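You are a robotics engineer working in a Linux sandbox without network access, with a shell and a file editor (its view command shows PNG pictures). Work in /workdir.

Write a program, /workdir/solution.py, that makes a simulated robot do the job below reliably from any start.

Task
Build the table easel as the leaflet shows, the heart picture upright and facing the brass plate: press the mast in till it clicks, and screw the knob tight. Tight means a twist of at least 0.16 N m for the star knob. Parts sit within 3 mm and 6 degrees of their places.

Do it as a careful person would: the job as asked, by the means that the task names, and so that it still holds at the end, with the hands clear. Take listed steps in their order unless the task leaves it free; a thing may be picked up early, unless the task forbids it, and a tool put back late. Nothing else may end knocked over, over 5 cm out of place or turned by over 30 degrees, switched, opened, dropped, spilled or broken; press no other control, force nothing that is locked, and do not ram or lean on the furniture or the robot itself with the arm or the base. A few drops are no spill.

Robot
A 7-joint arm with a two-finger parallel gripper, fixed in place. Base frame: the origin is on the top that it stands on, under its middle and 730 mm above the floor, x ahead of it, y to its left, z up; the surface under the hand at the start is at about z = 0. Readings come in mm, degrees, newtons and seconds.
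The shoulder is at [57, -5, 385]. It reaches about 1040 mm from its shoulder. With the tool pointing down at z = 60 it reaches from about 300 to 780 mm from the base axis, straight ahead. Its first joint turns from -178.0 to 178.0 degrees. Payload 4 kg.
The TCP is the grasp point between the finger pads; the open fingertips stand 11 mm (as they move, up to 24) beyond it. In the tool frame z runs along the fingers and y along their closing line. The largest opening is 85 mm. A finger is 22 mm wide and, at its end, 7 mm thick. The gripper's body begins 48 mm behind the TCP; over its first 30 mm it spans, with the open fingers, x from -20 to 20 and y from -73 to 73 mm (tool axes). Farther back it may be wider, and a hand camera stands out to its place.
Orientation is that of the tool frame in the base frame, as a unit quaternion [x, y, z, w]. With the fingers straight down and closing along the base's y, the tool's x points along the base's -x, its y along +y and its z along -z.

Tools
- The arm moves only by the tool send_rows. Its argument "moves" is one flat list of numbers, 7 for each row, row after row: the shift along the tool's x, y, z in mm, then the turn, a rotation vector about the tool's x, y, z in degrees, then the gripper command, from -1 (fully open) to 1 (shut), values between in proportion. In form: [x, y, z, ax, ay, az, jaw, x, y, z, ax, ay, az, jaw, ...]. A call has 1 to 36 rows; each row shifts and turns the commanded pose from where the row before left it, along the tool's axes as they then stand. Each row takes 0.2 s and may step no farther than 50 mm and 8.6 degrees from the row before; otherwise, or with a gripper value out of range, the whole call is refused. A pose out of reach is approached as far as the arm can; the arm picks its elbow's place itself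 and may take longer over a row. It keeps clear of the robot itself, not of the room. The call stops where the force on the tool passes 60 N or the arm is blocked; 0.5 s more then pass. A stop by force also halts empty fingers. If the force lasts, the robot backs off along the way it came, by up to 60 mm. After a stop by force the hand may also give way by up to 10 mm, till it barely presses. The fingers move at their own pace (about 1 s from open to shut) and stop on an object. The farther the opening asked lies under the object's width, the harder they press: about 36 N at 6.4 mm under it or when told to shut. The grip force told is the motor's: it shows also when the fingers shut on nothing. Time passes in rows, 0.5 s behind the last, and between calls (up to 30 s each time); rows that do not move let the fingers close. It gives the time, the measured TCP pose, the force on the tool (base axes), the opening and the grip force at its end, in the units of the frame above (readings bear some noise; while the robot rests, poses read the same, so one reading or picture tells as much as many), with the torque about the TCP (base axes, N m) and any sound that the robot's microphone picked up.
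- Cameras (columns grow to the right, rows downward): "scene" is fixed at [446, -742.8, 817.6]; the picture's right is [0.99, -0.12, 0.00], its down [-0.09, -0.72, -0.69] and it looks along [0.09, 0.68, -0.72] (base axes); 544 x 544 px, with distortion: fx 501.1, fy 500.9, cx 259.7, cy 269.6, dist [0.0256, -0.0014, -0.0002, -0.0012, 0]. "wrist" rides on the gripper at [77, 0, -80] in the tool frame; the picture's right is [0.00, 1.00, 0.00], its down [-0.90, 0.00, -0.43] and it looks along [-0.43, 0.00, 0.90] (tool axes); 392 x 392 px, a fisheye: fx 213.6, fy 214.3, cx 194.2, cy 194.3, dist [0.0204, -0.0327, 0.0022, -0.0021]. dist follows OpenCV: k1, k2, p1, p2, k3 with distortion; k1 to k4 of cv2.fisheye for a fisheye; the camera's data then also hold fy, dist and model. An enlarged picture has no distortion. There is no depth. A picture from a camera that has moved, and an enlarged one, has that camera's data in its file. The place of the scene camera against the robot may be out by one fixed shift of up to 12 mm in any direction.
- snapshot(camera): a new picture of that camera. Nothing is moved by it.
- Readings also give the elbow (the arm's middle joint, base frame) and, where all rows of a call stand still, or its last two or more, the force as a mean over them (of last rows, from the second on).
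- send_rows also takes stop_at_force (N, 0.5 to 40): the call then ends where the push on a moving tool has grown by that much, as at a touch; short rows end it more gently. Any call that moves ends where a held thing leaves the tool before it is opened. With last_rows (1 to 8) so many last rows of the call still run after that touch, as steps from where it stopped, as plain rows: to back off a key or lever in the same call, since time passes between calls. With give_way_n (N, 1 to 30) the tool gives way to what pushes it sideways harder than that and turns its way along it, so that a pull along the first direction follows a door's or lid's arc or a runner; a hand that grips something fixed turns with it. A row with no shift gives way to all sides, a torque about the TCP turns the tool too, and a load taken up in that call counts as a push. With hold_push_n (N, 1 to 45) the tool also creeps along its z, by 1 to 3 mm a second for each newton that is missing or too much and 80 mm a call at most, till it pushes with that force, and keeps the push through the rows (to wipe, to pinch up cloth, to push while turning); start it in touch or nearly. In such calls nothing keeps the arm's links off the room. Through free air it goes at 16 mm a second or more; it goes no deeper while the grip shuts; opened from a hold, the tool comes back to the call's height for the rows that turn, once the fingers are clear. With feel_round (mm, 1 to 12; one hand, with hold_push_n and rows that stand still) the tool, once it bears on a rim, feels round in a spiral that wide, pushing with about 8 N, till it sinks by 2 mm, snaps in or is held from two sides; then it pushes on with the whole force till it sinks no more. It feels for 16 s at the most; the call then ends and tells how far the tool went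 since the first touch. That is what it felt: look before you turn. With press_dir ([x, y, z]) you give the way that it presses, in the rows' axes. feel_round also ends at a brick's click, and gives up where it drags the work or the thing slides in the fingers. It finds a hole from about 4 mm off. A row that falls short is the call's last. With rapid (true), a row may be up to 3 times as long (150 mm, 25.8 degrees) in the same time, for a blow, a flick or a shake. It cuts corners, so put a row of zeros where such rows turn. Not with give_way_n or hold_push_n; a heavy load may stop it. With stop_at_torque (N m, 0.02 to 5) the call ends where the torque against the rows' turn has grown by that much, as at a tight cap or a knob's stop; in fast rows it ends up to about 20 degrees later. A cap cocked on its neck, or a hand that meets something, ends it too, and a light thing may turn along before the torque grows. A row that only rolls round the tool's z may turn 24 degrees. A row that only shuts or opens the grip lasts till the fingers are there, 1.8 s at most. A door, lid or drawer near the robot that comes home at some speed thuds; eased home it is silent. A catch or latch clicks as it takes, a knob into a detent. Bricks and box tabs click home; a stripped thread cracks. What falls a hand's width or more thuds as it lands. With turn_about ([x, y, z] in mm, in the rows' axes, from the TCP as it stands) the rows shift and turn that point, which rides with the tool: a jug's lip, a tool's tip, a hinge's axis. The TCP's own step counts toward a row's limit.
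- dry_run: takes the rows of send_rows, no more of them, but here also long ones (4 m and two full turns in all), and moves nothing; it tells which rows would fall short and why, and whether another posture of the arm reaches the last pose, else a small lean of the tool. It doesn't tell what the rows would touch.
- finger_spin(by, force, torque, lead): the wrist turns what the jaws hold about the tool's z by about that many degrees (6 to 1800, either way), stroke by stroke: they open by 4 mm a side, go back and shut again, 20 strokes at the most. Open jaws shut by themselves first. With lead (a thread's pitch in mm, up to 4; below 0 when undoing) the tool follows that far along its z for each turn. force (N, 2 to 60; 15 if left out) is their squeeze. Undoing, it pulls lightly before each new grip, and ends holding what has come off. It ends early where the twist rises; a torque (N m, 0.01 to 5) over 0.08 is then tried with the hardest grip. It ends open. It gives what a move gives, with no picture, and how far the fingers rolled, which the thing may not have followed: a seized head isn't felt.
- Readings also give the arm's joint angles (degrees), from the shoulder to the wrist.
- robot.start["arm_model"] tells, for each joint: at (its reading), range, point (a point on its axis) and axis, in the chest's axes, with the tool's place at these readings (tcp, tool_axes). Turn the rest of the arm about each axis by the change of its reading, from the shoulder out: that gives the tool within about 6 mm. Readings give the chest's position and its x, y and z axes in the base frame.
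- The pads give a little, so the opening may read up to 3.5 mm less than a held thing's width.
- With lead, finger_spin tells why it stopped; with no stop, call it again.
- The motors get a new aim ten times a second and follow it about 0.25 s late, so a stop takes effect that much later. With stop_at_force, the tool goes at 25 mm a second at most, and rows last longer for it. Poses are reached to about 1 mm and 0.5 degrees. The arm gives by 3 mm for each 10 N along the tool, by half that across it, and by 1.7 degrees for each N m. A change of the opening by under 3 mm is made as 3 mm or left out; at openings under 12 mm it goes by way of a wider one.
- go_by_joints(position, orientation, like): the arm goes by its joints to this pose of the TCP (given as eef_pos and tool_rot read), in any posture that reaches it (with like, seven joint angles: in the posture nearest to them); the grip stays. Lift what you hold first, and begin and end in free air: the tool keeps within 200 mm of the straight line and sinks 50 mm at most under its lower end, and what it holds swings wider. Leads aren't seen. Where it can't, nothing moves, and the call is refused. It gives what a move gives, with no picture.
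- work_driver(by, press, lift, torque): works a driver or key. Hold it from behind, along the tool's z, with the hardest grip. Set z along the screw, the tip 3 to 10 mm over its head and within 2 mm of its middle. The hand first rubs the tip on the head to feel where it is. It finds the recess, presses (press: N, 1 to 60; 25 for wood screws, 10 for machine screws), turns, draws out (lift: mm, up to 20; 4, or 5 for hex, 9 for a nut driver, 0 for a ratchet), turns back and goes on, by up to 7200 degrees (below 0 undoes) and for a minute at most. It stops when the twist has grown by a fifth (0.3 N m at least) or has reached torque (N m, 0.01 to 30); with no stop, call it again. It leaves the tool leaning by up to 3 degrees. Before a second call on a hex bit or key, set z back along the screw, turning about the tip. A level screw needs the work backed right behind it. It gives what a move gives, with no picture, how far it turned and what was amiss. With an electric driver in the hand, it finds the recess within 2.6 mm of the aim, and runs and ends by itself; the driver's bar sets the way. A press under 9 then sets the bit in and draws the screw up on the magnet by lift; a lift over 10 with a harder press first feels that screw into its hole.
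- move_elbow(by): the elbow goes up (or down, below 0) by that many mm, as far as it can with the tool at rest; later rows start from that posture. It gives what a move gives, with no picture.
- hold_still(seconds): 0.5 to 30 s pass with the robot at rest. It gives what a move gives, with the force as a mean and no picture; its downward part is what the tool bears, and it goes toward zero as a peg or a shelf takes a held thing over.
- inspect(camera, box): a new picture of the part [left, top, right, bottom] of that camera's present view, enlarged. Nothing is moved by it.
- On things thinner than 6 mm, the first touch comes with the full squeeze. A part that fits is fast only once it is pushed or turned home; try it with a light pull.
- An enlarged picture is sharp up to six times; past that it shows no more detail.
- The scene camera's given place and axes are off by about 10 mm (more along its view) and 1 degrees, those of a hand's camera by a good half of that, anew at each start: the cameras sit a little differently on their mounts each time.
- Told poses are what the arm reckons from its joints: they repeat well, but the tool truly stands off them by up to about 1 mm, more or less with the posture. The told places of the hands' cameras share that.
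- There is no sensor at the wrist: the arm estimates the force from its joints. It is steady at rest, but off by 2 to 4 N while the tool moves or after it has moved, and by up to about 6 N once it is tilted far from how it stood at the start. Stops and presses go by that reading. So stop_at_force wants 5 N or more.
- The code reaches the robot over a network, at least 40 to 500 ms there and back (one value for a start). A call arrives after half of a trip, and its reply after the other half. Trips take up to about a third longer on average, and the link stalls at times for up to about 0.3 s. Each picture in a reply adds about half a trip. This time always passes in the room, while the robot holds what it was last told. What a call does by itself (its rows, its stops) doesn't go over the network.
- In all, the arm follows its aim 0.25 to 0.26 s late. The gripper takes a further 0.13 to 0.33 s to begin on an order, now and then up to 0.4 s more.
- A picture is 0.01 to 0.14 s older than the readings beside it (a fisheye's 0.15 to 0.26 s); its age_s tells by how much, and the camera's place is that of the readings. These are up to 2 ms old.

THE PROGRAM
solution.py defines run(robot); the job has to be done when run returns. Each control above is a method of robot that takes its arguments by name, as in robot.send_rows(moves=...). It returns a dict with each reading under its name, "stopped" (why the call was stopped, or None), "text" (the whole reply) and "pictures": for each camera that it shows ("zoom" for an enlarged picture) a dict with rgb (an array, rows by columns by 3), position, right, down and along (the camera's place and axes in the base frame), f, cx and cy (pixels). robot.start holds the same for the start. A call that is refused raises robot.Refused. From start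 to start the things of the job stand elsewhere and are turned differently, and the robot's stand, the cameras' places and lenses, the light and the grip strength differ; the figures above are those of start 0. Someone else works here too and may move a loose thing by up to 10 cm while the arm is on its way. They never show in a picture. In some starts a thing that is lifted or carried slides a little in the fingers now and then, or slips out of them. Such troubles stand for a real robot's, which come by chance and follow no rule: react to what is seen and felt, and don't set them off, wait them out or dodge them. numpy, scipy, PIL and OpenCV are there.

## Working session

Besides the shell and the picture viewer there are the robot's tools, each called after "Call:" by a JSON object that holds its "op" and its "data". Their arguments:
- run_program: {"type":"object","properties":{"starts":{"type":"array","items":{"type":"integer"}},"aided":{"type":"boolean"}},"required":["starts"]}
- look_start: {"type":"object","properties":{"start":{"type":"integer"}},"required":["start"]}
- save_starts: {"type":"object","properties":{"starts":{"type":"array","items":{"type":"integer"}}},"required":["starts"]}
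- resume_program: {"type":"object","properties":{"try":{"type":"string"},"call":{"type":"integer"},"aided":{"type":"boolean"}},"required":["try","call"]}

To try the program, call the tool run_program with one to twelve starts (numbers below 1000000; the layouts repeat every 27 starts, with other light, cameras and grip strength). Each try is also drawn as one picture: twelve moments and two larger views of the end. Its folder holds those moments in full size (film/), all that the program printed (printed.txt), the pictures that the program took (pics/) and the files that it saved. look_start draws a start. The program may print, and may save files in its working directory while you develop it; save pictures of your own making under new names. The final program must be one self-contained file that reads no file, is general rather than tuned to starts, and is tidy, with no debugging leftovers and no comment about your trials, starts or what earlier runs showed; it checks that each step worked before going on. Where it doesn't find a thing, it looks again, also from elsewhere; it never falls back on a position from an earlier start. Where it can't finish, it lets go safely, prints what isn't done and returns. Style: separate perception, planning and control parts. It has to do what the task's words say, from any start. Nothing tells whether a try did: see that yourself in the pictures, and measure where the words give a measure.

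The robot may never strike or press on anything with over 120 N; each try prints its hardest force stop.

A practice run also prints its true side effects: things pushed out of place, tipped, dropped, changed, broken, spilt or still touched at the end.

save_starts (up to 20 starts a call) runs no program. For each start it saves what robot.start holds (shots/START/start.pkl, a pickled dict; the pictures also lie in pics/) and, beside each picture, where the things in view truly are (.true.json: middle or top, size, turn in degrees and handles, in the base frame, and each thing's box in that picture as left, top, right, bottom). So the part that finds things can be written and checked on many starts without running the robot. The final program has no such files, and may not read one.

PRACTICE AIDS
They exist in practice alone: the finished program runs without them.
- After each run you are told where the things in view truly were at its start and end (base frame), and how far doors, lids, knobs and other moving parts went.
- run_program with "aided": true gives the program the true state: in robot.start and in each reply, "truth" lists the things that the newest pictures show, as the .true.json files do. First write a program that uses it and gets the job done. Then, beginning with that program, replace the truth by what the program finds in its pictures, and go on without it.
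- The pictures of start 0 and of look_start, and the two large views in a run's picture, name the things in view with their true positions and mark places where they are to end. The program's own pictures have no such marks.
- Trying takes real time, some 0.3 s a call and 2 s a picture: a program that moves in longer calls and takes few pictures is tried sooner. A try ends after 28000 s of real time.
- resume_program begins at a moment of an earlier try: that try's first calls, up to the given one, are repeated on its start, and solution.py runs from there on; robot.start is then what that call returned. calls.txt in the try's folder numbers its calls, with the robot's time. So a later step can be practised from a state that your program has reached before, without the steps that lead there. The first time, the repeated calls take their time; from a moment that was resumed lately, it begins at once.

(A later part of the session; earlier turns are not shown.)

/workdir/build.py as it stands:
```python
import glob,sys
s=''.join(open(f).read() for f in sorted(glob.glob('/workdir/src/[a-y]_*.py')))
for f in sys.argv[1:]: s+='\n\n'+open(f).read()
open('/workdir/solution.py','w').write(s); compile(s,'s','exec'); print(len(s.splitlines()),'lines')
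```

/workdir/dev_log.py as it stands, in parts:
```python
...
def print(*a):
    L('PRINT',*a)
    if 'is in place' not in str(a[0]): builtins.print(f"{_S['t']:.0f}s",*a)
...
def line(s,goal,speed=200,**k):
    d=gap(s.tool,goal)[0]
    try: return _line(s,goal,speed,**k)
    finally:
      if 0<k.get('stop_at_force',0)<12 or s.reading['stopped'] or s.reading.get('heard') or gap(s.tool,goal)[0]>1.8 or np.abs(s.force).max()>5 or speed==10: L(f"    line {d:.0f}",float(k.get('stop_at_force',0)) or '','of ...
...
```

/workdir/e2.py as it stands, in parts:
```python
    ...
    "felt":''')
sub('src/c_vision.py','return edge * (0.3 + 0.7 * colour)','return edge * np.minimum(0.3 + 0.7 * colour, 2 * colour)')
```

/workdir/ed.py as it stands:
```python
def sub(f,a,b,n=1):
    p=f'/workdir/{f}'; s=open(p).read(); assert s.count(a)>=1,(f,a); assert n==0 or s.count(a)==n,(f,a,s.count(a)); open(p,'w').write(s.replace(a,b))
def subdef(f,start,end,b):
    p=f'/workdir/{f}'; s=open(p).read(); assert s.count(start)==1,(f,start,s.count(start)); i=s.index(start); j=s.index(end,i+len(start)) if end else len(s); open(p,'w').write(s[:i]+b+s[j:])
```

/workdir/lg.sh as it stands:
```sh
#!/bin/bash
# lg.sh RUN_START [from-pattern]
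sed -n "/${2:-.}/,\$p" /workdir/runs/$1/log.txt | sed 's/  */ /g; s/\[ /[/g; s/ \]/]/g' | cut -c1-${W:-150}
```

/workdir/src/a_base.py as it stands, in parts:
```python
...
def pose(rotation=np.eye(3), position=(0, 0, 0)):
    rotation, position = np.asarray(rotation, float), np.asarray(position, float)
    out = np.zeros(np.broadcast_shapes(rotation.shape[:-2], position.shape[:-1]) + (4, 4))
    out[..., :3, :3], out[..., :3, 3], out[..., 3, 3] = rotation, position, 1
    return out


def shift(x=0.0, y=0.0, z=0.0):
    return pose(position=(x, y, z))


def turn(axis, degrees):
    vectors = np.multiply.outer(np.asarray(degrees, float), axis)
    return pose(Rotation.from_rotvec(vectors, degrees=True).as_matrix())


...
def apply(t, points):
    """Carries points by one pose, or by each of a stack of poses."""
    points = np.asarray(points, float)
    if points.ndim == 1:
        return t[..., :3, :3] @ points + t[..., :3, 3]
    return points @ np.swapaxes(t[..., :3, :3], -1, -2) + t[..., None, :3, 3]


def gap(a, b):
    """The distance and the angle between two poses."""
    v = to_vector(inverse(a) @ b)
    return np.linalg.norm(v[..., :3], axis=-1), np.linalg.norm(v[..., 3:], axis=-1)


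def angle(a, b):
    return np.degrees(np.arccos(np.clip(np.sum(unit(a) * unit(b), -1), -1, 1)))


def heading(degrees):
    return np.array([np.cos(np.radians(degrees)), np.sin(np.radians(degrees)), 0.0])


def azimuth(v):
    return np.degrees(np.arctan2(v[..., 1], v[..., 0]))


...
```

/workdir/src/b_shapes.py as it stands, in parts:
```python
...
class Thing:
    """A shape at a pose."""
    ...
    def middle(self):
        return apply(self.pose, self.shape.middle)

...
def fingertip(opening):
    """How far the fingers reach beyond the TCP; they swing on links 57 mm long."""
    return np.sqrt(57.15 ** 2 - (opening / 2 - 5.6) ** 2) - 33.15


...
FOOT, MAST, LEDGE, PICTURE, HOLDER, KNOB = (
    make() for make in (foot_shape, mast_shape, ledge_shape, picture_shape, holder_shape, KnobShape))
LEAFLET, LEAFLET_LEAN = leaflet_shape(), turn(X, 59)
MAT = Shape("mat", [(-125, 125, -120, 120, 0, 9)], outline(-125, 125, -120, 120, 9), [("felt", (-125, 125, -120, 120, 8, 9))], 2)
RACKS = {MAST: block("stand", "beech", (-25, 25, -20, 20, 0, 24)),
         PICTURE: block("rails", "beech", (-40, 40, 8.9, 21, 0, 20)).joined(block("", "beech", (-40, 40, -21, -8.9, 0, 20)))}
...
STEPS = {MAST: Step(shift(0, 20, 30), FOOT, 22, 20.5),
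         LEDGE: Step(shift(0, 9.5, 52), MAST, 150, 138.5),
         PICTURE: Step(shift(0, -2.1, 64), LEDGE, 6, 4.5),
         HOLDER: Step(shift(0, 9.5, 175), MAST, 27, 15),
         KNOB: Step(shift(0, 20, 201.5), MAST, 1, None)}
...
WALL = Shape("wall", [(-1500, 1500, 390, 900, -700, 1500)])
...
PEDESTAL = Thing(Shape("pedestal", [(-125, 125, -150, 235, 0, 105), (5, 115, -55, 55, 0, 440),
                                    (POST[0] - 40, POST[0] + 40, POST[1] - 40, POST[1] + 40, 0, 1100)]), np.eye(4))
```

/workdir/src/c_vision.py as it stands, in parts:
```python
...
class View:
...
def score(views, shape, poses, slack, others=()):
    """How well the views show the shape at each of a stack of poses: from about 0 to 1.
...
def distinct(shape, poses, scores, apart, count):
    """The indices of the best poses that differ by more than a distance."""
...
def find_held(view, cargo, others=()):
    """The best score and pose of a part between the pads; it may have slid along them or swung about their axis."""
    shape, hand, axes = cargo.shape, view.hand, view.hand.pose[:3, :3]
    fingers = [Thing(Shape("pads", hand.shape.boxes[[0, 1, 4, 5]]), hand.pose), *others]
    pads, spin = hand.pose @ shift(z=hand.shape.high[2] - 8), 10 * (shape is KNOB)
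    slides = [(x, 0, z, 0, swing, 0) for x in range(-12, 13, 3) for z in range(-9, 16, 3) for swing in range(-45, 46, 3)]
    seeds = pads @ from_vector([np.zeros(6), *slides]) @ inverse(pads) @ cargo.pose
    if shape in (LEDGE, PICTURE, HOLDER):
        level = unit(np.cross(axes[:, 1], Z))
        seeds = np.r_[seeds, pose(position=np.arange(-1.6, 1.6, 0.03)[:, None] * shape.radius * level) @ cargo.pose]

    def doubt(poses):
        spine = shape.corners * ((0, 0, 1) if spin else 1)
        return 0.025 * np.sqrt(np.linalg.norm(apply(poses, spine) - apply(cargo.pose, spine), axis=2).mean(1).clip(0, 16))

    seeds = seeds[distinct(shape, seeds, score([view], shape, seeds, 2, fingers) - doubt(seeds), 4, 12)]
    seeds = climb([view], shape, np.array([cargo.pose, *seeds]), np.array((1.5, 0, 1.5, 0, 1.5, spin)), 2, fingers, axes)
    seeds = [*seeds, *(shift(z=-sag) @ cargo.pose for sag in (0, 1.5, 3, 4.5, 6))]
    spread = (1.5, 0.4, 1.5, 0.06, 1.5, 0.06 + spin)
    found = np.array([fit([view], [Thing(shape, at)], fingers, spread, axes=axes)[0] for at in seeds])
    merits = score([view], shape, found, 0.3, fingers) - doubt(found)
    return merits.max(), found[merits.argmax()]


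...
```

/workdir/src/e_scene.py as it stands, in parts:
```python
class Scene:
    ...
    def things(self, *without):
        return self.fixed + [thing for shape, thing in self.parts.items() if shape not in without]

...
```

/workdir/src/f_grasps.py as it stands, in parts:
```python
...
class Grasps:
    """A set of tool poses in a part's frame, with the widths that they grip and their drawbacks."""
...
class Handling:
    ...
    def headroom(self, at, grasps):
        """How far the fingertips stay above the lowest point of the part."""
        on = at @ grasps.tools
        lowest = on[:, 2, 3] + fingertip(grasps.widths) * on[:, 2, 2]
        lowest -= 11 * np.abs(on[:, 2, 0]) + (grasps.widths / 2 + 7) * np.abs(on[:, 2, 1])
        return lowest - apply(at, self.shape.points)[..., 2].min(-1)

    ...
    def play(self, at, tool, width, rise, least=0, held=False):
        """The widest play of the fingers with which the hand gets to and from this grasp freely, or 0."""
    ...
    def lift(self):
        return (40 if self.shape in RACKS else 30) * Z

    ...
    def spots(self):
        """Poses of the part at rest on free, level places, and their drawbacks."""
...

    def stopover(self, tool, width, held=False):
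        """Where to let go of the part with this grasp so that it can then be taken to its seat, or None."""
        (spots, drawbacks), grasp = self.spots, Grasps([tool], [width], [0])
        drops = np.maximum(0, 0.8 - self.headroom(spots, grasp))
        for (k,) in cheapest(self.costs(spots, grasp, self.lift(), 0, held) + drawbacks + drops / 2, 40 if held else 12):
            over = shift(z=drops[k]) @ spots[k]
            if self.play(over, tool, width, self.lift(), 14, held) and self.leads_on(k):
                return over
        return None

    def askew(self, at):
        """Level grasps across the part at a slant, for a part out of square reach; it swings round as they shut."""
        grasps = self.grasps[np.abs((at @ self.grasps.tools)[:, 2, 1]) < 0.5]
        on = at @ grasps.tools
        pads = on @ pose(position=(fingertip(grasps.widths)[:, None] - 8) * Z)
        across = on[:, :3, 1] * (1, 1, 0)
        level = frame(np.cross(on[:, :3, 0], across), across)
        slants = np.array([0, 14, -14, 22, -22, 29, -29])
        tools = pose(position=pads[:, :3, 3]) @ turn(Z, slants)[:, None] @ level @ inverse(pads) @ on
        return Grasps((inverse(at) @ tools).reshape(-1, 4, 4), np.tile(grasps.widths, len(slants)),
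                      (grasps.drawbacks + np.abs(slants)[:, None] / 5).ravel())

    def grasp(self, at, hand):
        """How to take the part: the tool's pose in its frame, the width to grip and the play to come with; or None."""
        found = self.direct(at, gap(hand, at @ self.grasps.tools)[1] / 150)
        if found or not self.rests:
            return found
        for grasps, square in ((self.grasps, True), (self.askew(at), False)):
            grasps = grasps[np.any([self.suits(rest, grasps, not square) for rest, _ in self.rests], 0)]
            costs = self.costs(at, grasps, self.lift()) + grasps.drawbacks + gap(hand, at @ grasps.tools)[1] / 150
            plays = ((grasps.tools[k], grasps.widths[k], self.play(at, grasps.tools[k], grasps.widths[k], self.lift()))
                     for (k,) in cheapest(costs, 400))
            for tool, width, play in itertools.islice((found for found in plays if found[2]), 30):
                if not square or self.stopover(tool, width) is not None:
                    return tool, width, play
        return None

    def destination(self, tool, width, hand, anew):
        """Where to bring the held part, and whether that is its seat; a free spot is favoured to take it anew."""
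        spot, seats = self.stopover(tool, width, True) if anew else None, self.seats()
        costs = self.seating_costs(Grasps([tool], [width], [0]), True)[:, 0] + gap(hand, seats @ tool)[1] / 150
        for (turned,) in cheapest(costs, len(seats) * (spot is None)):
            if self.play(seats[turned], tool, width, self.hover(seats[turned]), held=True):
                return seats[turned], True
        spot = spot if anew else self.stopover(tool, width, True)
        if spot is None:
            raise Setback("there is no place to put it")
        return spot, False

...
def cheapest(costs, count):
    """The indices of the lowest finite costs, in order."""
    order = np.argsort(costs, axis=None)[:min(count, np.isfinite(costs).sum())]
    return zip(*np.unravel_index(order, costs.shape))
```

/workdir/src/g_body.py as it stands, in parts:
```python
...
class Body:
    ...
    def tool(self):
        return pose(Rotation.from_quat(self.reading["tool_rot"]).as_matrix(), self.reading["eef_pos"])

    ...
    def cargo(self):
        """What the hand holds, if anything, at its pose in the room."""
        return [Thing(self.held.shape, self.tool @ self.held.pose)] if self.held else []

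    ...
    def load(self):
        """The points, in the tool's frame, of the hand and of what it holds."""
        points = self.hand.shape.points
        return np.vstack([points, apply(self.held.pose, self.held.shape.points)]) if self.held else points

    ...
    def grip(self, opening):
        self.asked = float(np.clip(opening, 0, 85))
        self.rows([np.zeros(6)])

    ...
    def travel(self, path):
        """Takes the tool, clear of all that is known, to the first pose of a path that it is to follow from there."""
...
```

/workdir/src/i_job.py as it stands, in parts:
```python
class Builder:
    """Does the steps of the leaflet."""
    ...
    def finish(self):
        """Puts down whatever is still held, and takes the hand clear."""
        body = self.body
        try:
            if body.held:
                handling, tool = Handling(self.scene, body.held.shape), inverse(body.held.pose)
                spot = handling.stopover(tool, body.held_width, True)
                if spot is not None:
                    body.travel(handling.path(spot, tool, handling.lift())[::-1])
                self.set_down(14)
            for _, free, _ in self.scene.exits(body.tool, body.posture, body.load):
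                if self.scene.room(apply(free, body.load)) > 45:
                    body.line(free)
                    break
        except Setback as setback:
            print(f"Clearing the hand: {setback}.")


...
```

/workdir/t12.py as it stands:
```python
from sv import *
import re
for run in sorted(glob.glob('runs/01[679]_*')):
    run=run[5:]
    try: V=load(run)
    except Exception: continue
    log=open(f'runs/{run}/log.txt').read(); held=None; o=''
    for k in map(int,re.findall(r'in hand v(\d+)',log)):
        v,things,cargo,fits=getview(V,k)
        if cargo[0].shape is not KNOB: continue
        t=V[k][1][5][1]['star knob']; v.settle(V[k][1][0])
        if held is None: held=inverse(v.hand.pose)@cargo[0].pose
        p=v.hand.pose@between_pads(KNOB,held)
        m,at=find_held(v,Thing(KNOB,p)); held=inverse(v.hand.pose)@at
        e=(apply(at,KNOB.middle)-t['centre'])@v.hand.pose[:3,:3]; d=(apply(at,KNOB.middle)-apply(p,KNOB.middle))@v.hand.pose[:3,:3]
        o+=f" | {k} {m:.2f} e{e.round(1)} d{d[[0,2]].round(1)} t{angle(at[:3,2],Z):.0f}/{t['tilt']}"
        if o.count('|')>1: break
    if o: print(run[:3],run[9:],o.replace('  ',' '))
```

View /workdir/v/sv.png

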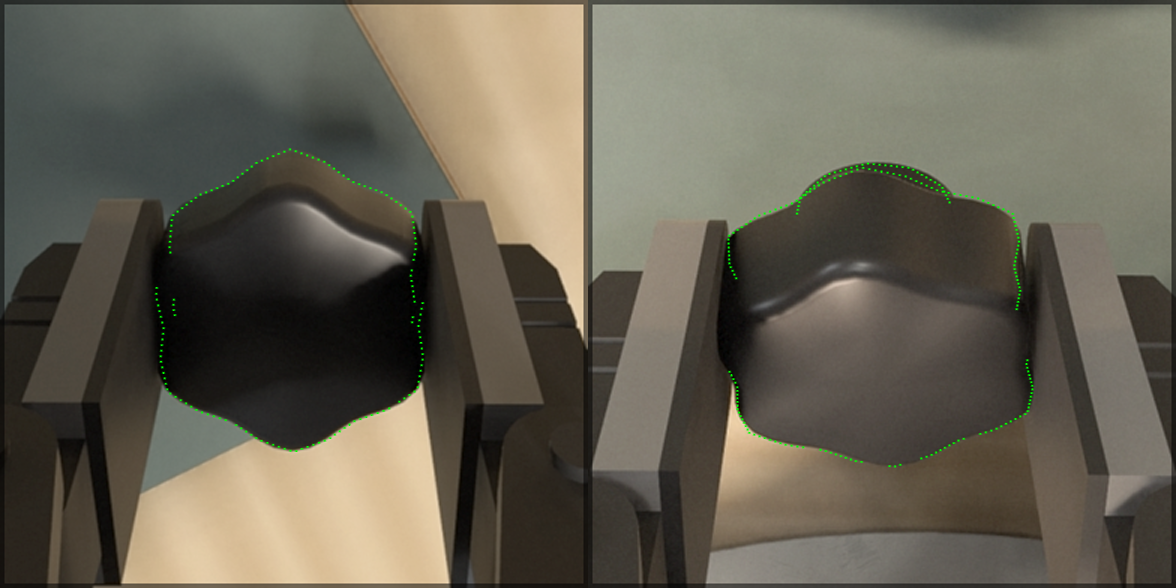

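```bash
cd /workdir && export OMP_NUM_THREADS=1 OPENBLAS_NUM_THREADS=1 && python3 - <<'E'
from ed import *
subdef('src/c_vision.py','    def doubt(poses):\n        spine','\n    seeds = seeds[distinct(shape, seeds, score([view]','''    def doubt(poses):
        spine = shape.corners * ((0, 0, 1) if spin else 1)
        moved = np.linalg.norm(apply(poses, spine) - apply(cargo.pose, spine), axis=2).mean(1)
        return 0.025 * np.sqrt(moved.clip(0, 16)) + 0.0008 * spin * angle(poses[:, :3, 2], cargo.pose[:3, 2]).clip(0, 12)
''')
sub('src/c_vision.py','spread = (1.5, 0.4, 1.5, 0.06, 1.5, 0.06 + spin)','spread = (1.5, 0.4, 1.5, 0.06, 0.6 if spin else 1.5, 0.06 + spin)')
E
python3 t12.py | cut -c1-130; W=170 ./lg.sh 019_start13 "GRASP picture" | head -24; grep -n "" runs/019_start13/calls.txt | tail -40 | head -22 | cut -d: -f2 | tr '\n' ';'
```

```text
016 7  | 40 0.44 e[-0.5 0.1 -0.1] d[-0.9 1. ] t0/0 | 41 0.49 e[ 0.5 -0.1 0.7] d[ 0.1 -0. ] t1/1
017 0  | 38 0.60 e[-0.5 -0. -0.3] d[-0.6 1. ] t0/0 | 39 0.58 e[ 0. -0.3 0.3] d[-0.2 0.2] t2/2
017 13  | 62 0.57 e[0.3 0.4 0.1] d[0.1 0.7] t0/1 | 63 0.51 e[ 0.4 -0.2 0.1] d[ 0.1 -0. ] t0/1
017 4  | 44 0.49 e[ 0. -0.5 -0.1] d[-0.5 0.5] t0/0 | 45 0.49 e[0.3 0.2 0.1] d[0. 0.1] t1/2
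017 9  | 50 0.57 e[ 0.2 -1.2 0.5] d[-0.8 1.5] t1/0 | 51 0.51 e[ 1.4 -0.7 0.6] d[ 0.5 -1.8] t2/0
019 1  | 42 0.43 e[ 0.2 1.1 -0.6] d[-0.6 1.3] t0/1 | 43 0.51 e[ 1.2 -0.1 -1. ] d[-0.3 0.3] t1/1
019 17  | 53 0.48 e[1.3 0.1 0.3] d[ 0.5 -0.4] t2/0 | 54 0.43 e[ 1.8 -0.2 -0. ] d[ 0.2 -0.2] t3/4
019 18  | 50 0.58 e[0.7 0.1 1.3] d[-0.6 0.9] t0/0 | 51 0.57 e[0.4 0.6 1.8] d[-0. 0.] t0/0
019 25  | 42 0.58 e[-0.1 -0.1 2.2] d[-0.6 1.1] t0/0 | 43 0.62 e[ 0.2 -0.4 1.6] d[-0.  0.1] t1/1
019 26  | 44 0.50 e[-0.9 0.7 -0.8] d[-0.6 0.4] t1/0 | 45 0.47 e[-0.3 -0.9 -0.6] d[-0.2 0.1] t2/2
019 6  | 48 0.58 e[0.8 0. 1.2] d[-0.7 0.8] t0/1 | 49 0.55 e[0.5 0.7 1. ] d[0.1 0. ] t2/2
 241 GRASP picture [-39. 0. 83.5] lean 23 w16 +32
 252 swing [817. 154. 185.] [6. 64. 1. 43. -18. 56. -132.] dq 1.0 
 255 search picture n=1 v26 0.56 [868.5 211.9 68.] err [-0.5 1.9 0.] yaw 0.3 tilt 0.1/0 1s
 255 GRASP picture [-39. 0. 83.5] lean 23 w16 +32
 266 grip 16.0 22.8 [-2.0, 0.8, -0.4] 
 270 in hand v27 [0.2 0.6 -0.6 0. -0.2 0.] 0.50 err [-1. 0.7 1.5] yaw -0.0 tilt 0.2/0
 270 DEST [550. -50. 0.2] False
 281 swing [594. -124. 239.] [-21. 54. -0. 57. -14. 87. -37.] dq 1.0 
 284 in hand v28 [0.2 0. -0.1 -0. 0.2 0.] 0.54 err [-0.6 0. 0.9] yaw -0.4 tilt 0.3/0
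 284 DEST [550. -50. 0.2] False
 295 swing [511. -29. 188.] [-17. 33. -29. 122. 74. 30. 77.] dq 1.0 
 298 in hand v29 [5.9 0.1 5.6 -0. 9.4 0.] 0.51 err [0.7 1. 1.2] yaw -0.1 tilt 9.3/9
 298 DEST [550. -50. 0.2] False
 311 swing [575. -92. 248.] [-22. 55. -1. 56. -19. 94. -36.] dq 1.0 
 315 in hand v30 [0.1 -0.1 0.2 0. -0. -0.] 0.49 err [0.2 0.2 1.] yaw -0.3 tilt 0.6/1
 315 DEST [550. -50. 0.2] False
 324 swing [527. -30. 186.] [13. 39. -5. 107. 51. 47. 50.] dq 8.0 the held thing left the tool; the commanded pose is now the measured one 
 324 PRINT The picture: it slipped out of the fingers.
 328 swing [548. -46. 343.] [-6. 28. -2. 82. 1. 70. 85.] dq 2.0 
 330 search picture n=1 v31 0.50 [606.6 -107.8 8.3] err [1.6 -0.8 -5.7] yaw 0.5 tilt 90.0/96 3s
 330 GRASP none
 340 swing [603. -117. 186.] [-12. 46. 0. 80. -0. 55. 72.] dq 0.0 
 341 search picture n=1 v32 0.48 [602.6 -106.3 8.2] err [-2.4 0.7 -5.8] yaw 0.1 tilt 90.0/96 1s
 341 GRASP none
105 295.9 s send_rows;106 297.9 s hold_still;107 298.2 s inspect;108 311.4 s go_by_joints;109 312.9 s send_rows;110 314.6 s hold_still;111 315.0 s inspect;112 319.0 s send_rows;113 324.2 s go_by_joints;114 328.3 s go_by_joints;115 329.8 s hold_still;116 330.5 s inspect;117 339.5 s go_by_joints;118 340.9 s hold_still;119 341.2 s inspect;120 345.8 s send_rows;121 347.1 s hold_still;122 347.4 s inspect;123 349.9 s send_rows;124 351.3 s hold_still;125 351.6 s inspect;126 359.4 s send_rows;
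```

```bash
cd /workdir && export OMP_NUM_THREADS=1 OPENBLAS_NUM_THREADS=1 && python3 - <<'E'
from ed import *
subdef('src/f_grasps.py','    def stopover(self, tool, width, held=False):','    def askew(','''    def stopover(self, tool, width, hand, held=False):
        """Where to let go of the part with this grasp so that it can then be taken to its seat, or None."""
        (spots, drawbacks), grasp = self.spots, Grasps([tool], [width], [0])
        drops = np.maximum(0, 0.8 - self.headroom(spots, grasp))
        distances, swings = gap(hand, spots @ tool)
        costs = self.costs(spots, grasp, self.lift(), 0, held) + drawbacks + drops / 2 + distances / 250 + swings / 60
        for (k,) in cheapest(costs, 40 if held else 12):
            over = shift(z=drops[k]) @ spots[k]
            if self.play(over, tool, width, self.lift(), 14, held) and self.leads_on(k):
                return over
        return None

''')
sub('src/f_grasps.py','self.stopover(tool, width) is not None','self.stopover(tool, width, at @ tool) is not None')
sub('src/f_grasps.py','self.stopover(tool, width, True)','self.stopover(tool, width, hand, True)',2)
sub('src/i_job.py','handling.stopover(tool, body.held_width, True)','handling.stopover(tool, body.held_width, body.tool, True)')
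E
cat > dev_resume.py <<'E'
# ---- resume harness: restores the program's knowledge from an earlier run; EXP(builder) is then called ----
import pickle
def resumed(robot,run,k):
    first=pickle.load(open(f'/workdir/shots/{int(run.split("start")[1])}/start.pkl','rb'))
    now=dict(robot.start)
    class P:
        Refused=robot.Refused; start=first
        def __getattr__(s,n): return getattr(robot,n)
    b=Builder(P()); b.body.reading=now; b.body.aim=b.body.tool; b.body.asked=b.body.opening
    p,(me,tool,w,things,cargo,seated),fits=pickle.load(open(f'/workdir/runs/{run}/views.pkl','rb'))[k]
    S={s.name:s for s in (FOOT,MAST,LEDGE,PICTURE,HOLDER,KNOB,LEAFLET,MAT,WALL,PEDESTAL.shape,*RACKS.values())}
    sc=b.scene; sc.fixed=[]
    for n,a in things:
        if S[n] in STEPS or S[n] is FOOT: sc.parts[S[n]]=Thing(S[n],a)
        else: sc.fixed.append(Thing(S[n],a))
    sc.seated=[S[n] for n in seated[0]]; sc.table=sc.parts[FOOT].pose[2,3]; b.eyes.mount=me
    return b
def tr(b,name='heart picture',cam='scene'):
    r=b.body.robot.snapshot(camera=cam); t=[t for t in r['truth'] if t['name']==name]
    return (t[0]['centre'],t[0]['yaw'],t[0]['tilt']) if t else None
def run(robot):
    b=resumed(robot,*FROM); EXP(b)
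E
cat > dev_exp.py <<'E'
FROM=('019_start13',32)
def EXP(b):
    body,sc=b.body,b.scene
    print(tr(b), sc.table, [(t.shape.name,t.middle.round()) for t in sc.things()])
    P=sc.parts[PICTURE]; c=P.middle.copy(); c[:2]=(605,-107)
    def at(xy,z,yaw,w): return pose(position=(*xy,z+fingertip(w)))@turn(Z,yaw)@turn(Y,180)
    # drag from above
    yaw=azimuth(body.tool[:3,0])+180
    body.travel(at(c[:2],70,yaw,40)[None]); body.grip(40)
    body.line(at(c[:2],8,yaw,40),stop_at_force=6); print('touch',body.tool[:3,3],fingertip(40),body.force,tr(b))
    g=shift(45,20)@body.aim
    body.line(g,30,hold_push_n=8); print('drag',body.tool[:3,3],body.force,body.reading['stopped'],tr(b))
    g=body.tool@turn(Z,25); body.aim=body.tool
    body.line(g,30,hold_push_n=8); print('turn',body.tool[:3,3],body.force,body.reading['stopped'],tr(b))
    body.aim=body.tool; body.line(shift(z=60)@body.tool)
    cc,yw,_=tr(b); cc=np.array(cc)
    # corner pinch
    d=min((heading(yw+45+90*k) for k in range(4)),key=lambda d:d[0])
    spot=cc+d*(82.7-14)
    yaw=min((azimuth(d),azimuth(d)+180),key=lambda a:gap(at(spot[:2],70,a,50),body.tool)[1])
    body.travel(at(spot[:2],70,yaw,50)[None]); body.grip(75)
    body.line(at(spot[:2],3,yaw,50),stop_at_force=8); print('down',body.tool[:3,3],tr(b))
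    body.grip(0); print('pinch',body.opening,body.reading['grasp_force'],body.force,tr(b))
    body.line(shift(z=40)@body.aim,40); print('lift',body.opening,body.force,tr(b))
    body.robot.snapshot(camera='wrist')
E
python3 build.py dev_resume.py dev_exp.py dev_log.py
```

```text
1918 lines
```

Call:
{"op": "resume_program", "data": {"try": "019_start13", "call": 119, "aided": true}}

```text
start 13: the program ran to its end; ended at 364 s after 20 calls; force stops 0; side effects: none; picture: runs/020_start13/film.png
truly, at the start (base frame, mm): easel foot middle [628.0, 83.0, 26.0], turned -176.0 degrees; easel ledge middle [412.0, -61.0, 18.0], turned -27.0 degrees; heart picture middle [869.0, 210.0, 68.0], turned 46.0 degrees; top holder middle [721.0, 237.0, 18.0], turned -21.0 degrees; easel mast middle [485.0, -164.0, 95.0], turned 54.0 degrees; star knob middle [370.0, -133.0, 20.0], turned -180.0 degrees; mast board middle [406.0, -145.0, 17.0], turned 54.0 degrees
truly, at the end (base frame, mm): easel foot middle [628.0, 83.0, 26.0], turned -176.0 degrees; easel ledge middle [629.0, 74.0, 61.0], turned -176.0 degrees; heart picture middle [660.0, -80.0, 8.0], turned -90.0 degrees; top holder middle [721.0, 237.0, 18.0], turned -21.0 degrees; easel mast middle [629.0, 63.0, 116.0], turned 4.0 degrees; star knob middle [394.0, -141.0, 20.0], turned 176.0 degrees; mast board middle [429.0, -157.0, 17.0], turned 50.0 degrees; easel leaflet middle [398.0, 239.0, 133.0], turned 47.0 degrees
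0s ([605.0, -107.0, 14.0], -92.0, 96) -0.08129988524528642 [('pedestal', array([  0.,  42., 550.])), ('leaflet', array([362., 275.,  89.])), ('wall', array([ -1., 612., 401.])), ('rails', array([871., 209.,  19.])), ('mat', array([827., 279.,   5.])), ('stand', array([ 485., -165.,   21.])), ('mat', array([ 406., -145.,    5.])), ('foot', array([628.,  84.,  26.])), ('top holder', array([723., 236.,  18.])), ('star knob', array([ 371., -133.,   20.])), ('mast', array([629.,  64., 116.])), ('ledge', array([628.,  75.,  61.])), ('picture', array([ 607., -108.,    8.]))]
348s touch [ 604.7 -106.9   47.7] 22.156080135912724 [-1.1  3.5  3.1] ([605.0, -107.0, 14.0], -92.0, 96)
350s drag [650.6 -87.3  38.8] [-1.8  0.3  4.2] None ([637.0, -95.0, 8.0], -91.0, 90)
352s turn [650.5 -88.6  38.7] [-1.  -2.3  6.9] None ([637.0, -95.0, 8.0], -91.0, 90)
360s down [ 587.2 -143.    23.7] ([637.0, -95.0, 8.0], -91.0, 90)
363s pinch 0.0 13.3 [-2.8 -0.6 14.5] ([660.0, -80.0, 8.0], -90.0, 90)
364s lift 0.0 [-3.1  0.3 -0.5] ([660.0, -80.0, 8.0], -90.0, 90)
```

```bash
cd /workdir; wc -l src/*.py; cat src/a_base.py src/b_shapes.py
```

```text
  100 src/a_base.py
  307 src/b_shapes.py
  297 src/c_vision.py
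   91 src/d_arm.py
   98 src/e_scene.py
  231 src/f_grasps.py
  134 src/g_body.py
  252 src/h_eyes.py
  268 src/i_job.py
 1778 total
"""Builds the table easel: mast, ledge, heart picture, top holder and star knob, in this order.

Lengths are in mm and angles in degrees; poses are 4 x 4 matrices in the base frame.
"""
import collections
import contextlib
import functools
import itertools

import cv2
import numpy as np
from scipy.ndimage import minimum_filter
from scipy.optimize import least_squares
from scipy.spatial.transform import Rotation

# ======================================================================================
# Geometry
# ======================================================================================

X, Y, Z = np.eye(3)


def unit(v):
    v = np.asarray(v, float)
    return v / np.maximum(np.linalg.norm(v, axis=-1, keepdims=True), 1e-12)


def pose(rotation=np.eye(3), position=(0, 0, 0)):
    rotation, position = np.asarray(rotation, float), np.asarray(position, float)
    out = np.zeros(np.broadcast_shapes(rotation.shape[:-2], position.shape[:-1]) + (4, 4))
    out[..., :3, :3], out[..., :3, 3], out[..., 3, 3] = rotation, position, 1
    return out


def shift(x=0.0, y=0.0, z=0.0):
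    return pose(position=(x, y, z))


def turn(axis, degrees):
    vectors = np.multiply.outer(np.asarray(degrees, float), axis)
    return pose(Rotation.from_rotvec(vectors, degrees=True).as_matrix())


def from_vector(v):
    """The pose for a shift and a rotation vector."""
    v = np.asarray(v, float)
    return pose(Rotation.from_rotvec(v[..., 3:], degrees=True).as_matrix(), v[..., :3])


def to_vector(t):
    return np.concatenate([t[..., :3, 3], Rotation.from_matrix(t[..., :3, :3]).as_rotvec(degrees=True)], -1)


def inverse(t):
    back = np.swapaxes(t[..., :3, :3], -1, -2)
    return pose(back, -(back @ t[..., :3, 3:])[..., 0])


def apply(t, points):
    """Carries points by one pose, or by each of a stack of poses."""
    points = np.asarray(points, float)
    if points.ndim == 1:
        return t[..., :3, :3] @ points + t[..., :3, 3]
    return points @ np.swapaxes(t[..., :3, :3], -1, -2) + t[..., None, :3, 3]


def gap(a, b):
    """The distance and the angle between two poses."""
    v = to_vector(inverse(a) @ b)
    return np.linalg.norm(v[..., :3], axis=-1), np.linalg.norm(v[..., 3:], axis=-1)


def angle(a, b):
    return np.degrees(np.arccos(np.clip(np.sum(unit(a) * unit(b), -1), -1, 1)))


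def heading(degrees):
    return np.array([np.cos(np.radians(degrees)), np.sin(np.radians(degrees)), 0.0])


def azimuth(v):
    return np.degrees(np.arctan2(v[..., 1], v[..., 0]))


def frame(z, y, origin=(0, 0, 0)):
    """The pose with this z axis and, as nearly as can be, this y axis."""
    z = unit(z)
    x = unit(np.cross(y, z))
    return pose(np.stack([x, np.cross(z, x), z], -1), origin)


def levelled(t, height):
    """The pose without its tilt, and at this height."""
    return shift(*t[:2, 3], height) @ turn(Z, azimuth(t[:3, 0]))


def between(a, b, parts):
    """Poses on the straight way from a to b."""
    parts = np.asarray(parts, float)[:, None]
    return a @ from_vector(parts * to_vector(inverse(a) @ b))


# ======================================================================================
# The things: each in its own frame, with z up from its underside and its front to -y.
# A box is (x0, x1, y0, y1, z0, z1).
# ======================================================================================

def loop(corners):
    corners = np.array(corners, float)
    return list(np.stack([corners, np.roll(corners, -1, 0)], 1))


def outline(x0, x1, y0, y1, z):
    return loop([(x0, y0, z), (x1, y0, z), (x1, y1, z), (x0, y1, z)])


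def ring(radius, z, sides=8, lobes=0.0):
    return loop([heading(a) * (radius - lobes * np.cos(np.radians(6 * a))) + z * Z
                 for a in np.arange(sides) * 360 / sides])


def wires(box):
    low, high = outline(*box[:5]), outline(*box[:4], box[5])
    return low + high + [np.array([a[0], b[0]]) for a, b in zip(low, high)]


def mouth(x0, x1, y0, y1, z, bevel):
    """The two rims of a bevelled hole; a bevel below 0 is that of a hole in an underside."""
    b = abs(bevel)
    return outline(x0 - b, x1 + b, y0 - b, y1 + b, z) + outline(x0, x1, y0, y1, z - bevel)


def carve(box, *holes):
    """Boxes that fill what the holes leave of a box."""
    pieces = [box]
    for hole in holes:
        whole, pieces = pieces, []
        for rest in map(list, whole):
            if any(rest[k] >= hole[k + 1] or rest[k + 1] <= hole[k] for k in (0, 2, 4)):
                pieces.append(rest)
                continue
            for k in (0, 2, 4):
                pieces += [rest[:k] + [a, b] + rest[k + 2:]
                           for a, b in ((rest[k], hole[k]), (hole[k + 1], rest[k + 1])) if a < b]
                rest[k:k + 2] = max(rest[k], hole[k]), min(rest[k + 1], hole[k + 1])
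    return pieces


def skin(box, spacing, faces_only=False):
    """Points all over a box."""
    low, high = np.array(box[::2], float), np.array(box[1::2], float)
    ticks = [np.r_[0, (np.arange(n) + 0.5) / n, 1] for n in np.ceil((high - low) / spacing)]
    grid = np.stack(np.meshgrid(*ticks), -1).reshape(-1, 3)
    sides = np.isin(grid, (0, 1)).sum(1)
    return low + (high - low) * grid[sides == 1 if faces_only else sides >= 1]


def behind(boxes, eye, points):
    """Which of the points the boxes hide from the eye."""
    ray = (points - eye)[:, None] + 1e-9
    a, b = (boxes[:, ::2] + 0.3 - eye) / ray, (boxes[:, 1::2] - 0.3 - eye) / ray
    enter, leave = np.minimum(a, b).max(2), np.maximum(a, b).min(2)
    return ((enter < leave) & (enter < 1) & (leave > 0)).any(1)


def along(edges, spacing):
    """Evenly spread points on edges, with the directions and the indices of their edges."""
    spans = edges[:, 1] - edges[:, 0]
    lengths = np.linalg.norm(spans, axis=1)
    ends = np.cumsum(lengths / spacing)
    at = np.arange(0.5, ends[-1])
    k = np.searchsorted(ends, at)
    return edges[k, 1] - spans[k] * ((ends[k] - at) / (lengths / spacing)[k])[:, None], unit(spans[k]), k


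class Shape:
    """A rigid form: the boxes that it fills, its edges, and its colours as (material, box) pairs.

    It looks the same at so many turns about its z axis.
    """

    def __init__(self, name, boxes, edges=(), paint=(), turns=1):
        self.turns = turns
        self.name, self.boxes, self.edges, self.paint = name, np.array(boxes, float), list(edges), list(paint)
        self.low, self.high = self.boxes[:, ::2].min(0), self.boxes[:, 1::2].max(0)
        self.middle, self.radius = (self.low + self.high) / 2, np.linalg.norm(self.high - self.low) / 2
        self.corners = np.array(list(itertools.product(*zip(self.low, self.high))))

    def joined(self, other, offset=(0, 0, 0)):
        """This shape with another one fixed to it."""
        sides = np.repeat(offset, 2)
        return Shape(self.name, [*self.boxes, *(other.boxes + sides)], self.edges + [e + offset for e in other.edges],
                     self.paint + [(material, box + sides) for material, box in other.paint], self.turns)

    def hides(self, eye, points):
        return behind(self.boxes, eye, points)

    def points(self):
        return np.unique(np.vstack([skin(box, 12) for box in self.boxes]).round(), axis=0)

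    def focus(self):
        """The middle of the edges."""
        ends = np.vstack(self.edges)
        return (ends.min(0) + ends.max(0)) / 2

    def marks(self):
        """A sparse likeness: points on edges, their directions, coloured spots and their materials."""
        edges = np.array(self.edges)
        points, directions, _ = along(edges, np.linalg.norm(edges[:, 1] - edges[:, 0], axis=1).sum() / 140)
        spots, materials = [], []
        for material in dict.fromkeys(m for m, _ in self.paint):
            some = np.vstack([skin(box, self.radius / 6, True) for m, box in self.paint if m == material])
            some = some[np.any([~behind(self.boxes, self.middle + 2000 * d, some) for d in (X, -X, Y, -Y, Z, -Z)], 0)]
            spots += list(np.random.default_rng(0).permutation(some)[:30])
            materials += [list(MATERIALS).index(material)] * (len(spots) - len(materials))
        return points, directions, np.array(spots), np.array(materials)

    def sight(self):
        """Which marks show well, by the elevation and the azimuth of the eye in steps of 10 degrees."""
        points = np.vstack([self.marks[0], self.marks[2]])
        eyes = [[turn(Z, a)[:3, :3] @ turn(Y, -e)[:3, 0] for a in range(-175, 180, 10)] for e in range(-85, 90, 10)]
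        table = np.array([[~self.hides(self.focus + 9 * self.radius * e, points) for e in row] for row in eyes])
        return minimum_filter(table, (3, 3, 1), mode=("nearest", "wrap", "nearest"))


class Thing:
    """A shape at a pose."""

    def __init__(self, shape, at):
        self.shape, self.pose = shape, at

    @property
    def middle(self):
        return apply(self.pose, self.shape.middle)

    @property
    def corners(self):
        return apply(self.pose, self.shape.corners)

    def hides(self, eye, points):
        back = inverse(self.pose)
        return self.shape.hides(apply(back, eye), apply(back, points))

    def distance(self, points):
        """How far the nearest of the points is from the thing, if that is under 50 mm."""
        points = points[np.linalg.norm(points - self.middle, axis=1) < self.shape.radius + 50]
        local, boxes = apply(inverse(self.pose), points)[:, None], self.shape.boxes
        out = np.maximum(boxes[:, ::2] - local, local - boxes[:, 1::2])
        return (np.linalg.norm(np.maximum(out, 0), axis=2) + np.minimum(out.max(2), 0)).min(initial=50)


def block(name, material, box):
    return Shape(name, [box], wires(box), [(material, box)])


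def foot_shape():
    slab, top, plate = (-89.6, 89.6, -59.6, 59.6, 0, 26), (-40, 40, -18, 40, 26, 52), (-30, 30, -50, -34, 25, 26.8)
    wood = carve(top, (-12.3, 12.3, 11.7, 28.3, 30, 52))
    edges = wires(slab) + wires(top) + outline(*plate[:4], 26.7) + mouth(-11.3, 11.3, 12.7, 27.3, 52, 1.5)
    paint = [("walnut", box) for box in wood] + [("granite", slab), ("yellow", plate)]
    return Shape("foot", [slab, plate] + wood, edges, paint)


def mast_shape():
    body = (-11, 11, -7, 7, 0, 162)
    edges = wires(body) + outline(-9, 9, -5, 5, 164) + ring(3.3, 172)
    paint = [("beech", (*body[:4], z - 1, z + 1)) for z in (3, 10, 60, 105, 150)]
    return Shape("mast", [body, (-9, 9, -5, 5, 161, 164), (-3, 3, -3, 3, 163, 172)], edges, paint, 2)


def ledge_shape():
    body = (-70, 70, -26.4, 26.4, 0, 18)
    wood = carve(body, (-12.4, 12.4, 2.1, 18.9, 0, 18), (-60, 60, -21, -2.2, 12, 18))
    edges = (wires(body) + mouth(-11.4, 11.4, 3.1, 17.9, 18, 1.5) + mouth(-11.4, 11.4, 3.1, 17.9, 0, -1.5)
             + mouth(-59.2, 59.2, -20.1, -3.1, 18, 1.5) + outline(-59.2, 59.2, -20.1, -3.1, 12))
    return Shape("ledge", wood, edges, [("beech", box) for box in wood])


def picture_shape():
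    """Seen edge-on, only its corners and the joints of its frame tell where it is, so these count thrice."""
    body = (-58.5, 58.5, -8, 8, 0, 117)
    corners = [(-58.5, 0), (58.5, 0), (58.5, 117), (-58.5, 117)]
    joints = [(-58.5, 9), (49.5, 0), (58.5, 108), (-49.5, 117)]
    edges = [np.array([(x, -8, z), (x, 8, z)]) for x, z in corners + joints] * 3
    for y in (-8, 8):
        edges += loop([(x, y, z) for x, z in corners])
        edges += loop([(-49.5, y, 9), (49.5, y, 9), (49.5, y, 108), (-49.5, y, 108)])
    paint = [("beech", box) for box in carve(body, (-49.5, 49.5, -8, 8, 9, 108))] + [("yellow", (-49, 49, 7, 8, 9, 108))]
    for row, keys in enumerate((".#.#.", "#####", "#####", ".###.", "..#..")):
        for column, key in enumerate(keys):
            x, z = 19.8 * (column - 2), 58.5 + 19.8 * (2 - row)
            paint.append(("red" if key == "#" else "white", (x - 1, x + 1, -8, -7, z - 1, z + 1)))
    return Shape("picture", [body], edges, paint)


def holder_shape():
    wood = carve((-28, 28, -26.5, 26.5, 0, 18), (-12.6, 12.6, 1.9, 19.1, 0, 18), (-28, 28, -21, -2.2, 0, 6))
    side = [(-26.5, 18), (-26.5, 0), (-22.1, 0), (-20.1, 2), (-20.1, 6), (-3.1, 6), (-3.1, 2), (-1.1, 0),
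            (26.5, 0), (26.5, 18)]
    edges = loop([(-28, *p) for p in side]) + loop([(28, *p) for p in side])
    edges += [np.array([(-28, *p), (28, *p)]) for p in side]
    edges += mouth(-11.4, 11.4, 3.1, 17.9, 18, 2) + mouth(-11.4, 11.4, 3.1, 17.9, 0, -2)
    return Shape("top holder", wood, edges, [("walnut", box) for box in wood])


class KnobShape(Shape):
    """The knob's upper rim is rounded and glossy, so it shows as an edge on the far side only."""

    RIM = 20

    def __init__(self):
        star = [(-x, x, -y, y, 8, 21) for x, y in ((13.5, 8), (9, 11), (3, 15))]
        edges = ring(15.3, 8, 24, 1.1) + ring(15.1, self.RIM, 24, 1.1) + ring(8.7, 0, 12)
        super().__init__("star knob", star + [(-6.5, 6.5, -6.5, 6.5, 0, 9)], edges, [("black", box) for box in star], 6)

    def hides(self, eye, points):
        near_rim = (np.abs(points[:, 2] - self.RIM) < 0.01) & (np.sum(((eye - points) * points)[:, :2], 1) > 0)
        return super().hides(eye, points) | near_rim & (eye[2] > self.RIM)


def leaflet_shape():
    """The card lies in the frame's xy plane; steps below it enclose its prop."""
    card = (-210, 210, 0, 305, -2, 0)
    prop = [(-209, 209, 0.6 * (d + 42), 305 - 1.2 * d, -d - 42, -d) for d in (1, 42, 83, 124)]
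    edges = outline(*card[:4], 0) + [np.array([(x, 8, 0), (x, 268, 0)]) for x in (-101, 0, 101)]
    edges += [np.array([(-202, y, 0), (202, y, 0)]) for y in (137, 268)]
    paper = [(0, 200, 272, 298), (-180, -150, 215, 260), (-85, -65, 185, 260), (105, 195, 95, 115), (-75, 90, 110, 128)]
    paint = [("white", (*patch, -0.2, 0)) for patch in paper] + [("print", (112, 190, 38, 86, -0.2, 0))]
    return Shape("leaflet", [card] + prop, edges, paint)


@functools.lru_cache(None)
def hand_shape(opening):
    """The gripper with its cameras, in the tool's frame."""
    pad = opening / 2
    tip = fingertip(opening)
    finger = [(-11, 11, pad, pad + 7, tip - 38, tip), (-8.5, 8.5, pad + 6, pad + 14, tip - 40, tip - 4),
              (-15, 15, pad + 2, pad + 27, tip - 52, tip - 34), (-20, 20, 0.72 * pad + 1, pad + 32, -49, tip - 42)]
    body = [(-20, 20, -75, 75, -98, -48), (-32, 32, -42, 42, -107, -70), (-42, 42, -42, 42, -200, -106),
            (-57, -32, -18, 18, -125, -86), (62, 100, -15, 15, -121, -87), (34, 81, -48, 48, -173, -142)]
    return Shape("hand", finger + [(x0, x1, -y1, -y0, z0, z1) for x0, x1, y0, y1, z0, z1 in finger] + body)


CAMERA = np.array([77, 0, -80])


def fingertip(opening):
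    """How far the fingers reach beyond the TCP; they swing on links 57 mm long."""
    return np.sqrt(57.15 ** 2 - (opening / 2 - 5.6) ** 2) - 33.15


# The ranges of log(red / green), of log(green / blue) and of log(brightness / brightness of the picture).
MATERIALS = {
    "beech": ((0.15, 0.45), (0.30, 0.80), (-1.2, 1.0)),
    "walnut": ((0.20, 0.60), (0.10, 0.40), (-2.0, -0.3)),
    "granite": ((-0.08, 0.15), (-0.08, 0.15), (-1.2, 0.3)),
    "yellow": ((0.00, 0.45), (0.45, 3.00), (-1.2, 1.0)),
    "red": ((0.45, 3.00), (-0.30, 0.40), (-2.0, 0.3)),
    "white": ((-0.08, 0.15), (-0.08, 0.15), (-0.4, 1.5)),
    "black": ((-0.08, 0.15), (-0.12, 0.10), (-3.0, -0.6)),
    "print": ((-0.08, 0.60), (-0.08, 0.80), (-3.0, -0.5)),
    "felt": ((-0.30, 0.00), (-0.05, 0.25), (-1.5, 0.3)),
}

FOOT, MAST, LEDGE, PICTURE, HOLDER, KNOB = (
    make() for make in (foot_shape, mast_shape, ledge_shape, picture_shape, holder_shape, KnobShape))
LEAFLET, LEAFLET_LEAN = leaflet_shape(), turn(X, 59)
MAT = Shape("mat", [(-125, 125, -120, 120, 0, 9)], outline(-125, 125, -120, 120, 9), [("felt", (-125, 125, -120, 120, 8, 9))], 2)
RACKS = {MAST: block("stand", "beech", (-25, 25, -20, 20, 0, 24)),
         PICTURE: block("rails", "beech", (-40, 40, 8.9, 21, 0, 20)).joined(block("", "beech", (-40, 40, -21, -8.9, 0, 20)))}

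# The order of the leaflet: each part's seat in the foot's frame, the part that it goes on or in, and how far above
# its seat it first meets that (entry) and has passed the bevels (neck).
Step = collections.namedtuple("Step", "seat base entry neck")
STEPS = {MAST: Step(shift(0, 20, 30), FOOT, 22, 20.5),
         LEDGE: Step(shift(0, 9.5, 52), MAST, 150, 138.5),
         PICTURE: Step(shift(0, -2.1, 64), LEDGE, 6, 4.5),
         HOLDER: Step(shift(0, 9.5, 175), MAST, 27, 15),
         KNOB: Step(shift(0, 20, 201.5), MAST, 1, None)}


@functools.lru_cache(None)
def easel_shape(*parts):
    """The foot with these parts in their seats."""
    return easel_shape(*parts[:-1]).joined(parts[-1], STEPS[parts[-1]].seat[:3, 3]) if parts else FOOT


# The ways that a part can lie; the first is upright.
SIDES = [np.eye(4), turn(X, 90), turn(X, -90), turn(X, 180), turn(Y, 90), turn(Y, -90)]
RESTS = {FOOT: SIDES[:1], MAST: [SIDES[0], SIDES[1], SIDES[4]], LEDGE: SIDES, PICTURE: SIDES, HOLDER: SIDES,
         KNOB: [SIDES[0], SIDES[3], SIDES[1], turn(X, 47)]}

# The ways that the picture fills the same space; the first is the right one.
PICTURE_TURNS = np.array([shift(*PICTURE.middle) @ turn(Z, flip) @ turn(Y, roll) @ shift(*-PICTURE.middle)
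                          for flip in (0, 180) for roll in (0, 90, 180, 270)])

# What lies behind the table, in the frame of the leaflet's front edge.
WALL = Shape("wall", [(-1500, 1500, 390, 900, -700, 1500)])

# The robot's own plate, column and post.
POST = np.array([-65, 165])
PEDESTAL = Thing(Shape("pedestal", [(-125, 125, -150, 235, 0, 105), (5, 115, -55, 55, 0, 440),
                                    (POST[0] - 40, POST[0] + 40, POST[1] - 40, POST[1] + 40, 0, 1100)]), np.eye(4))
```

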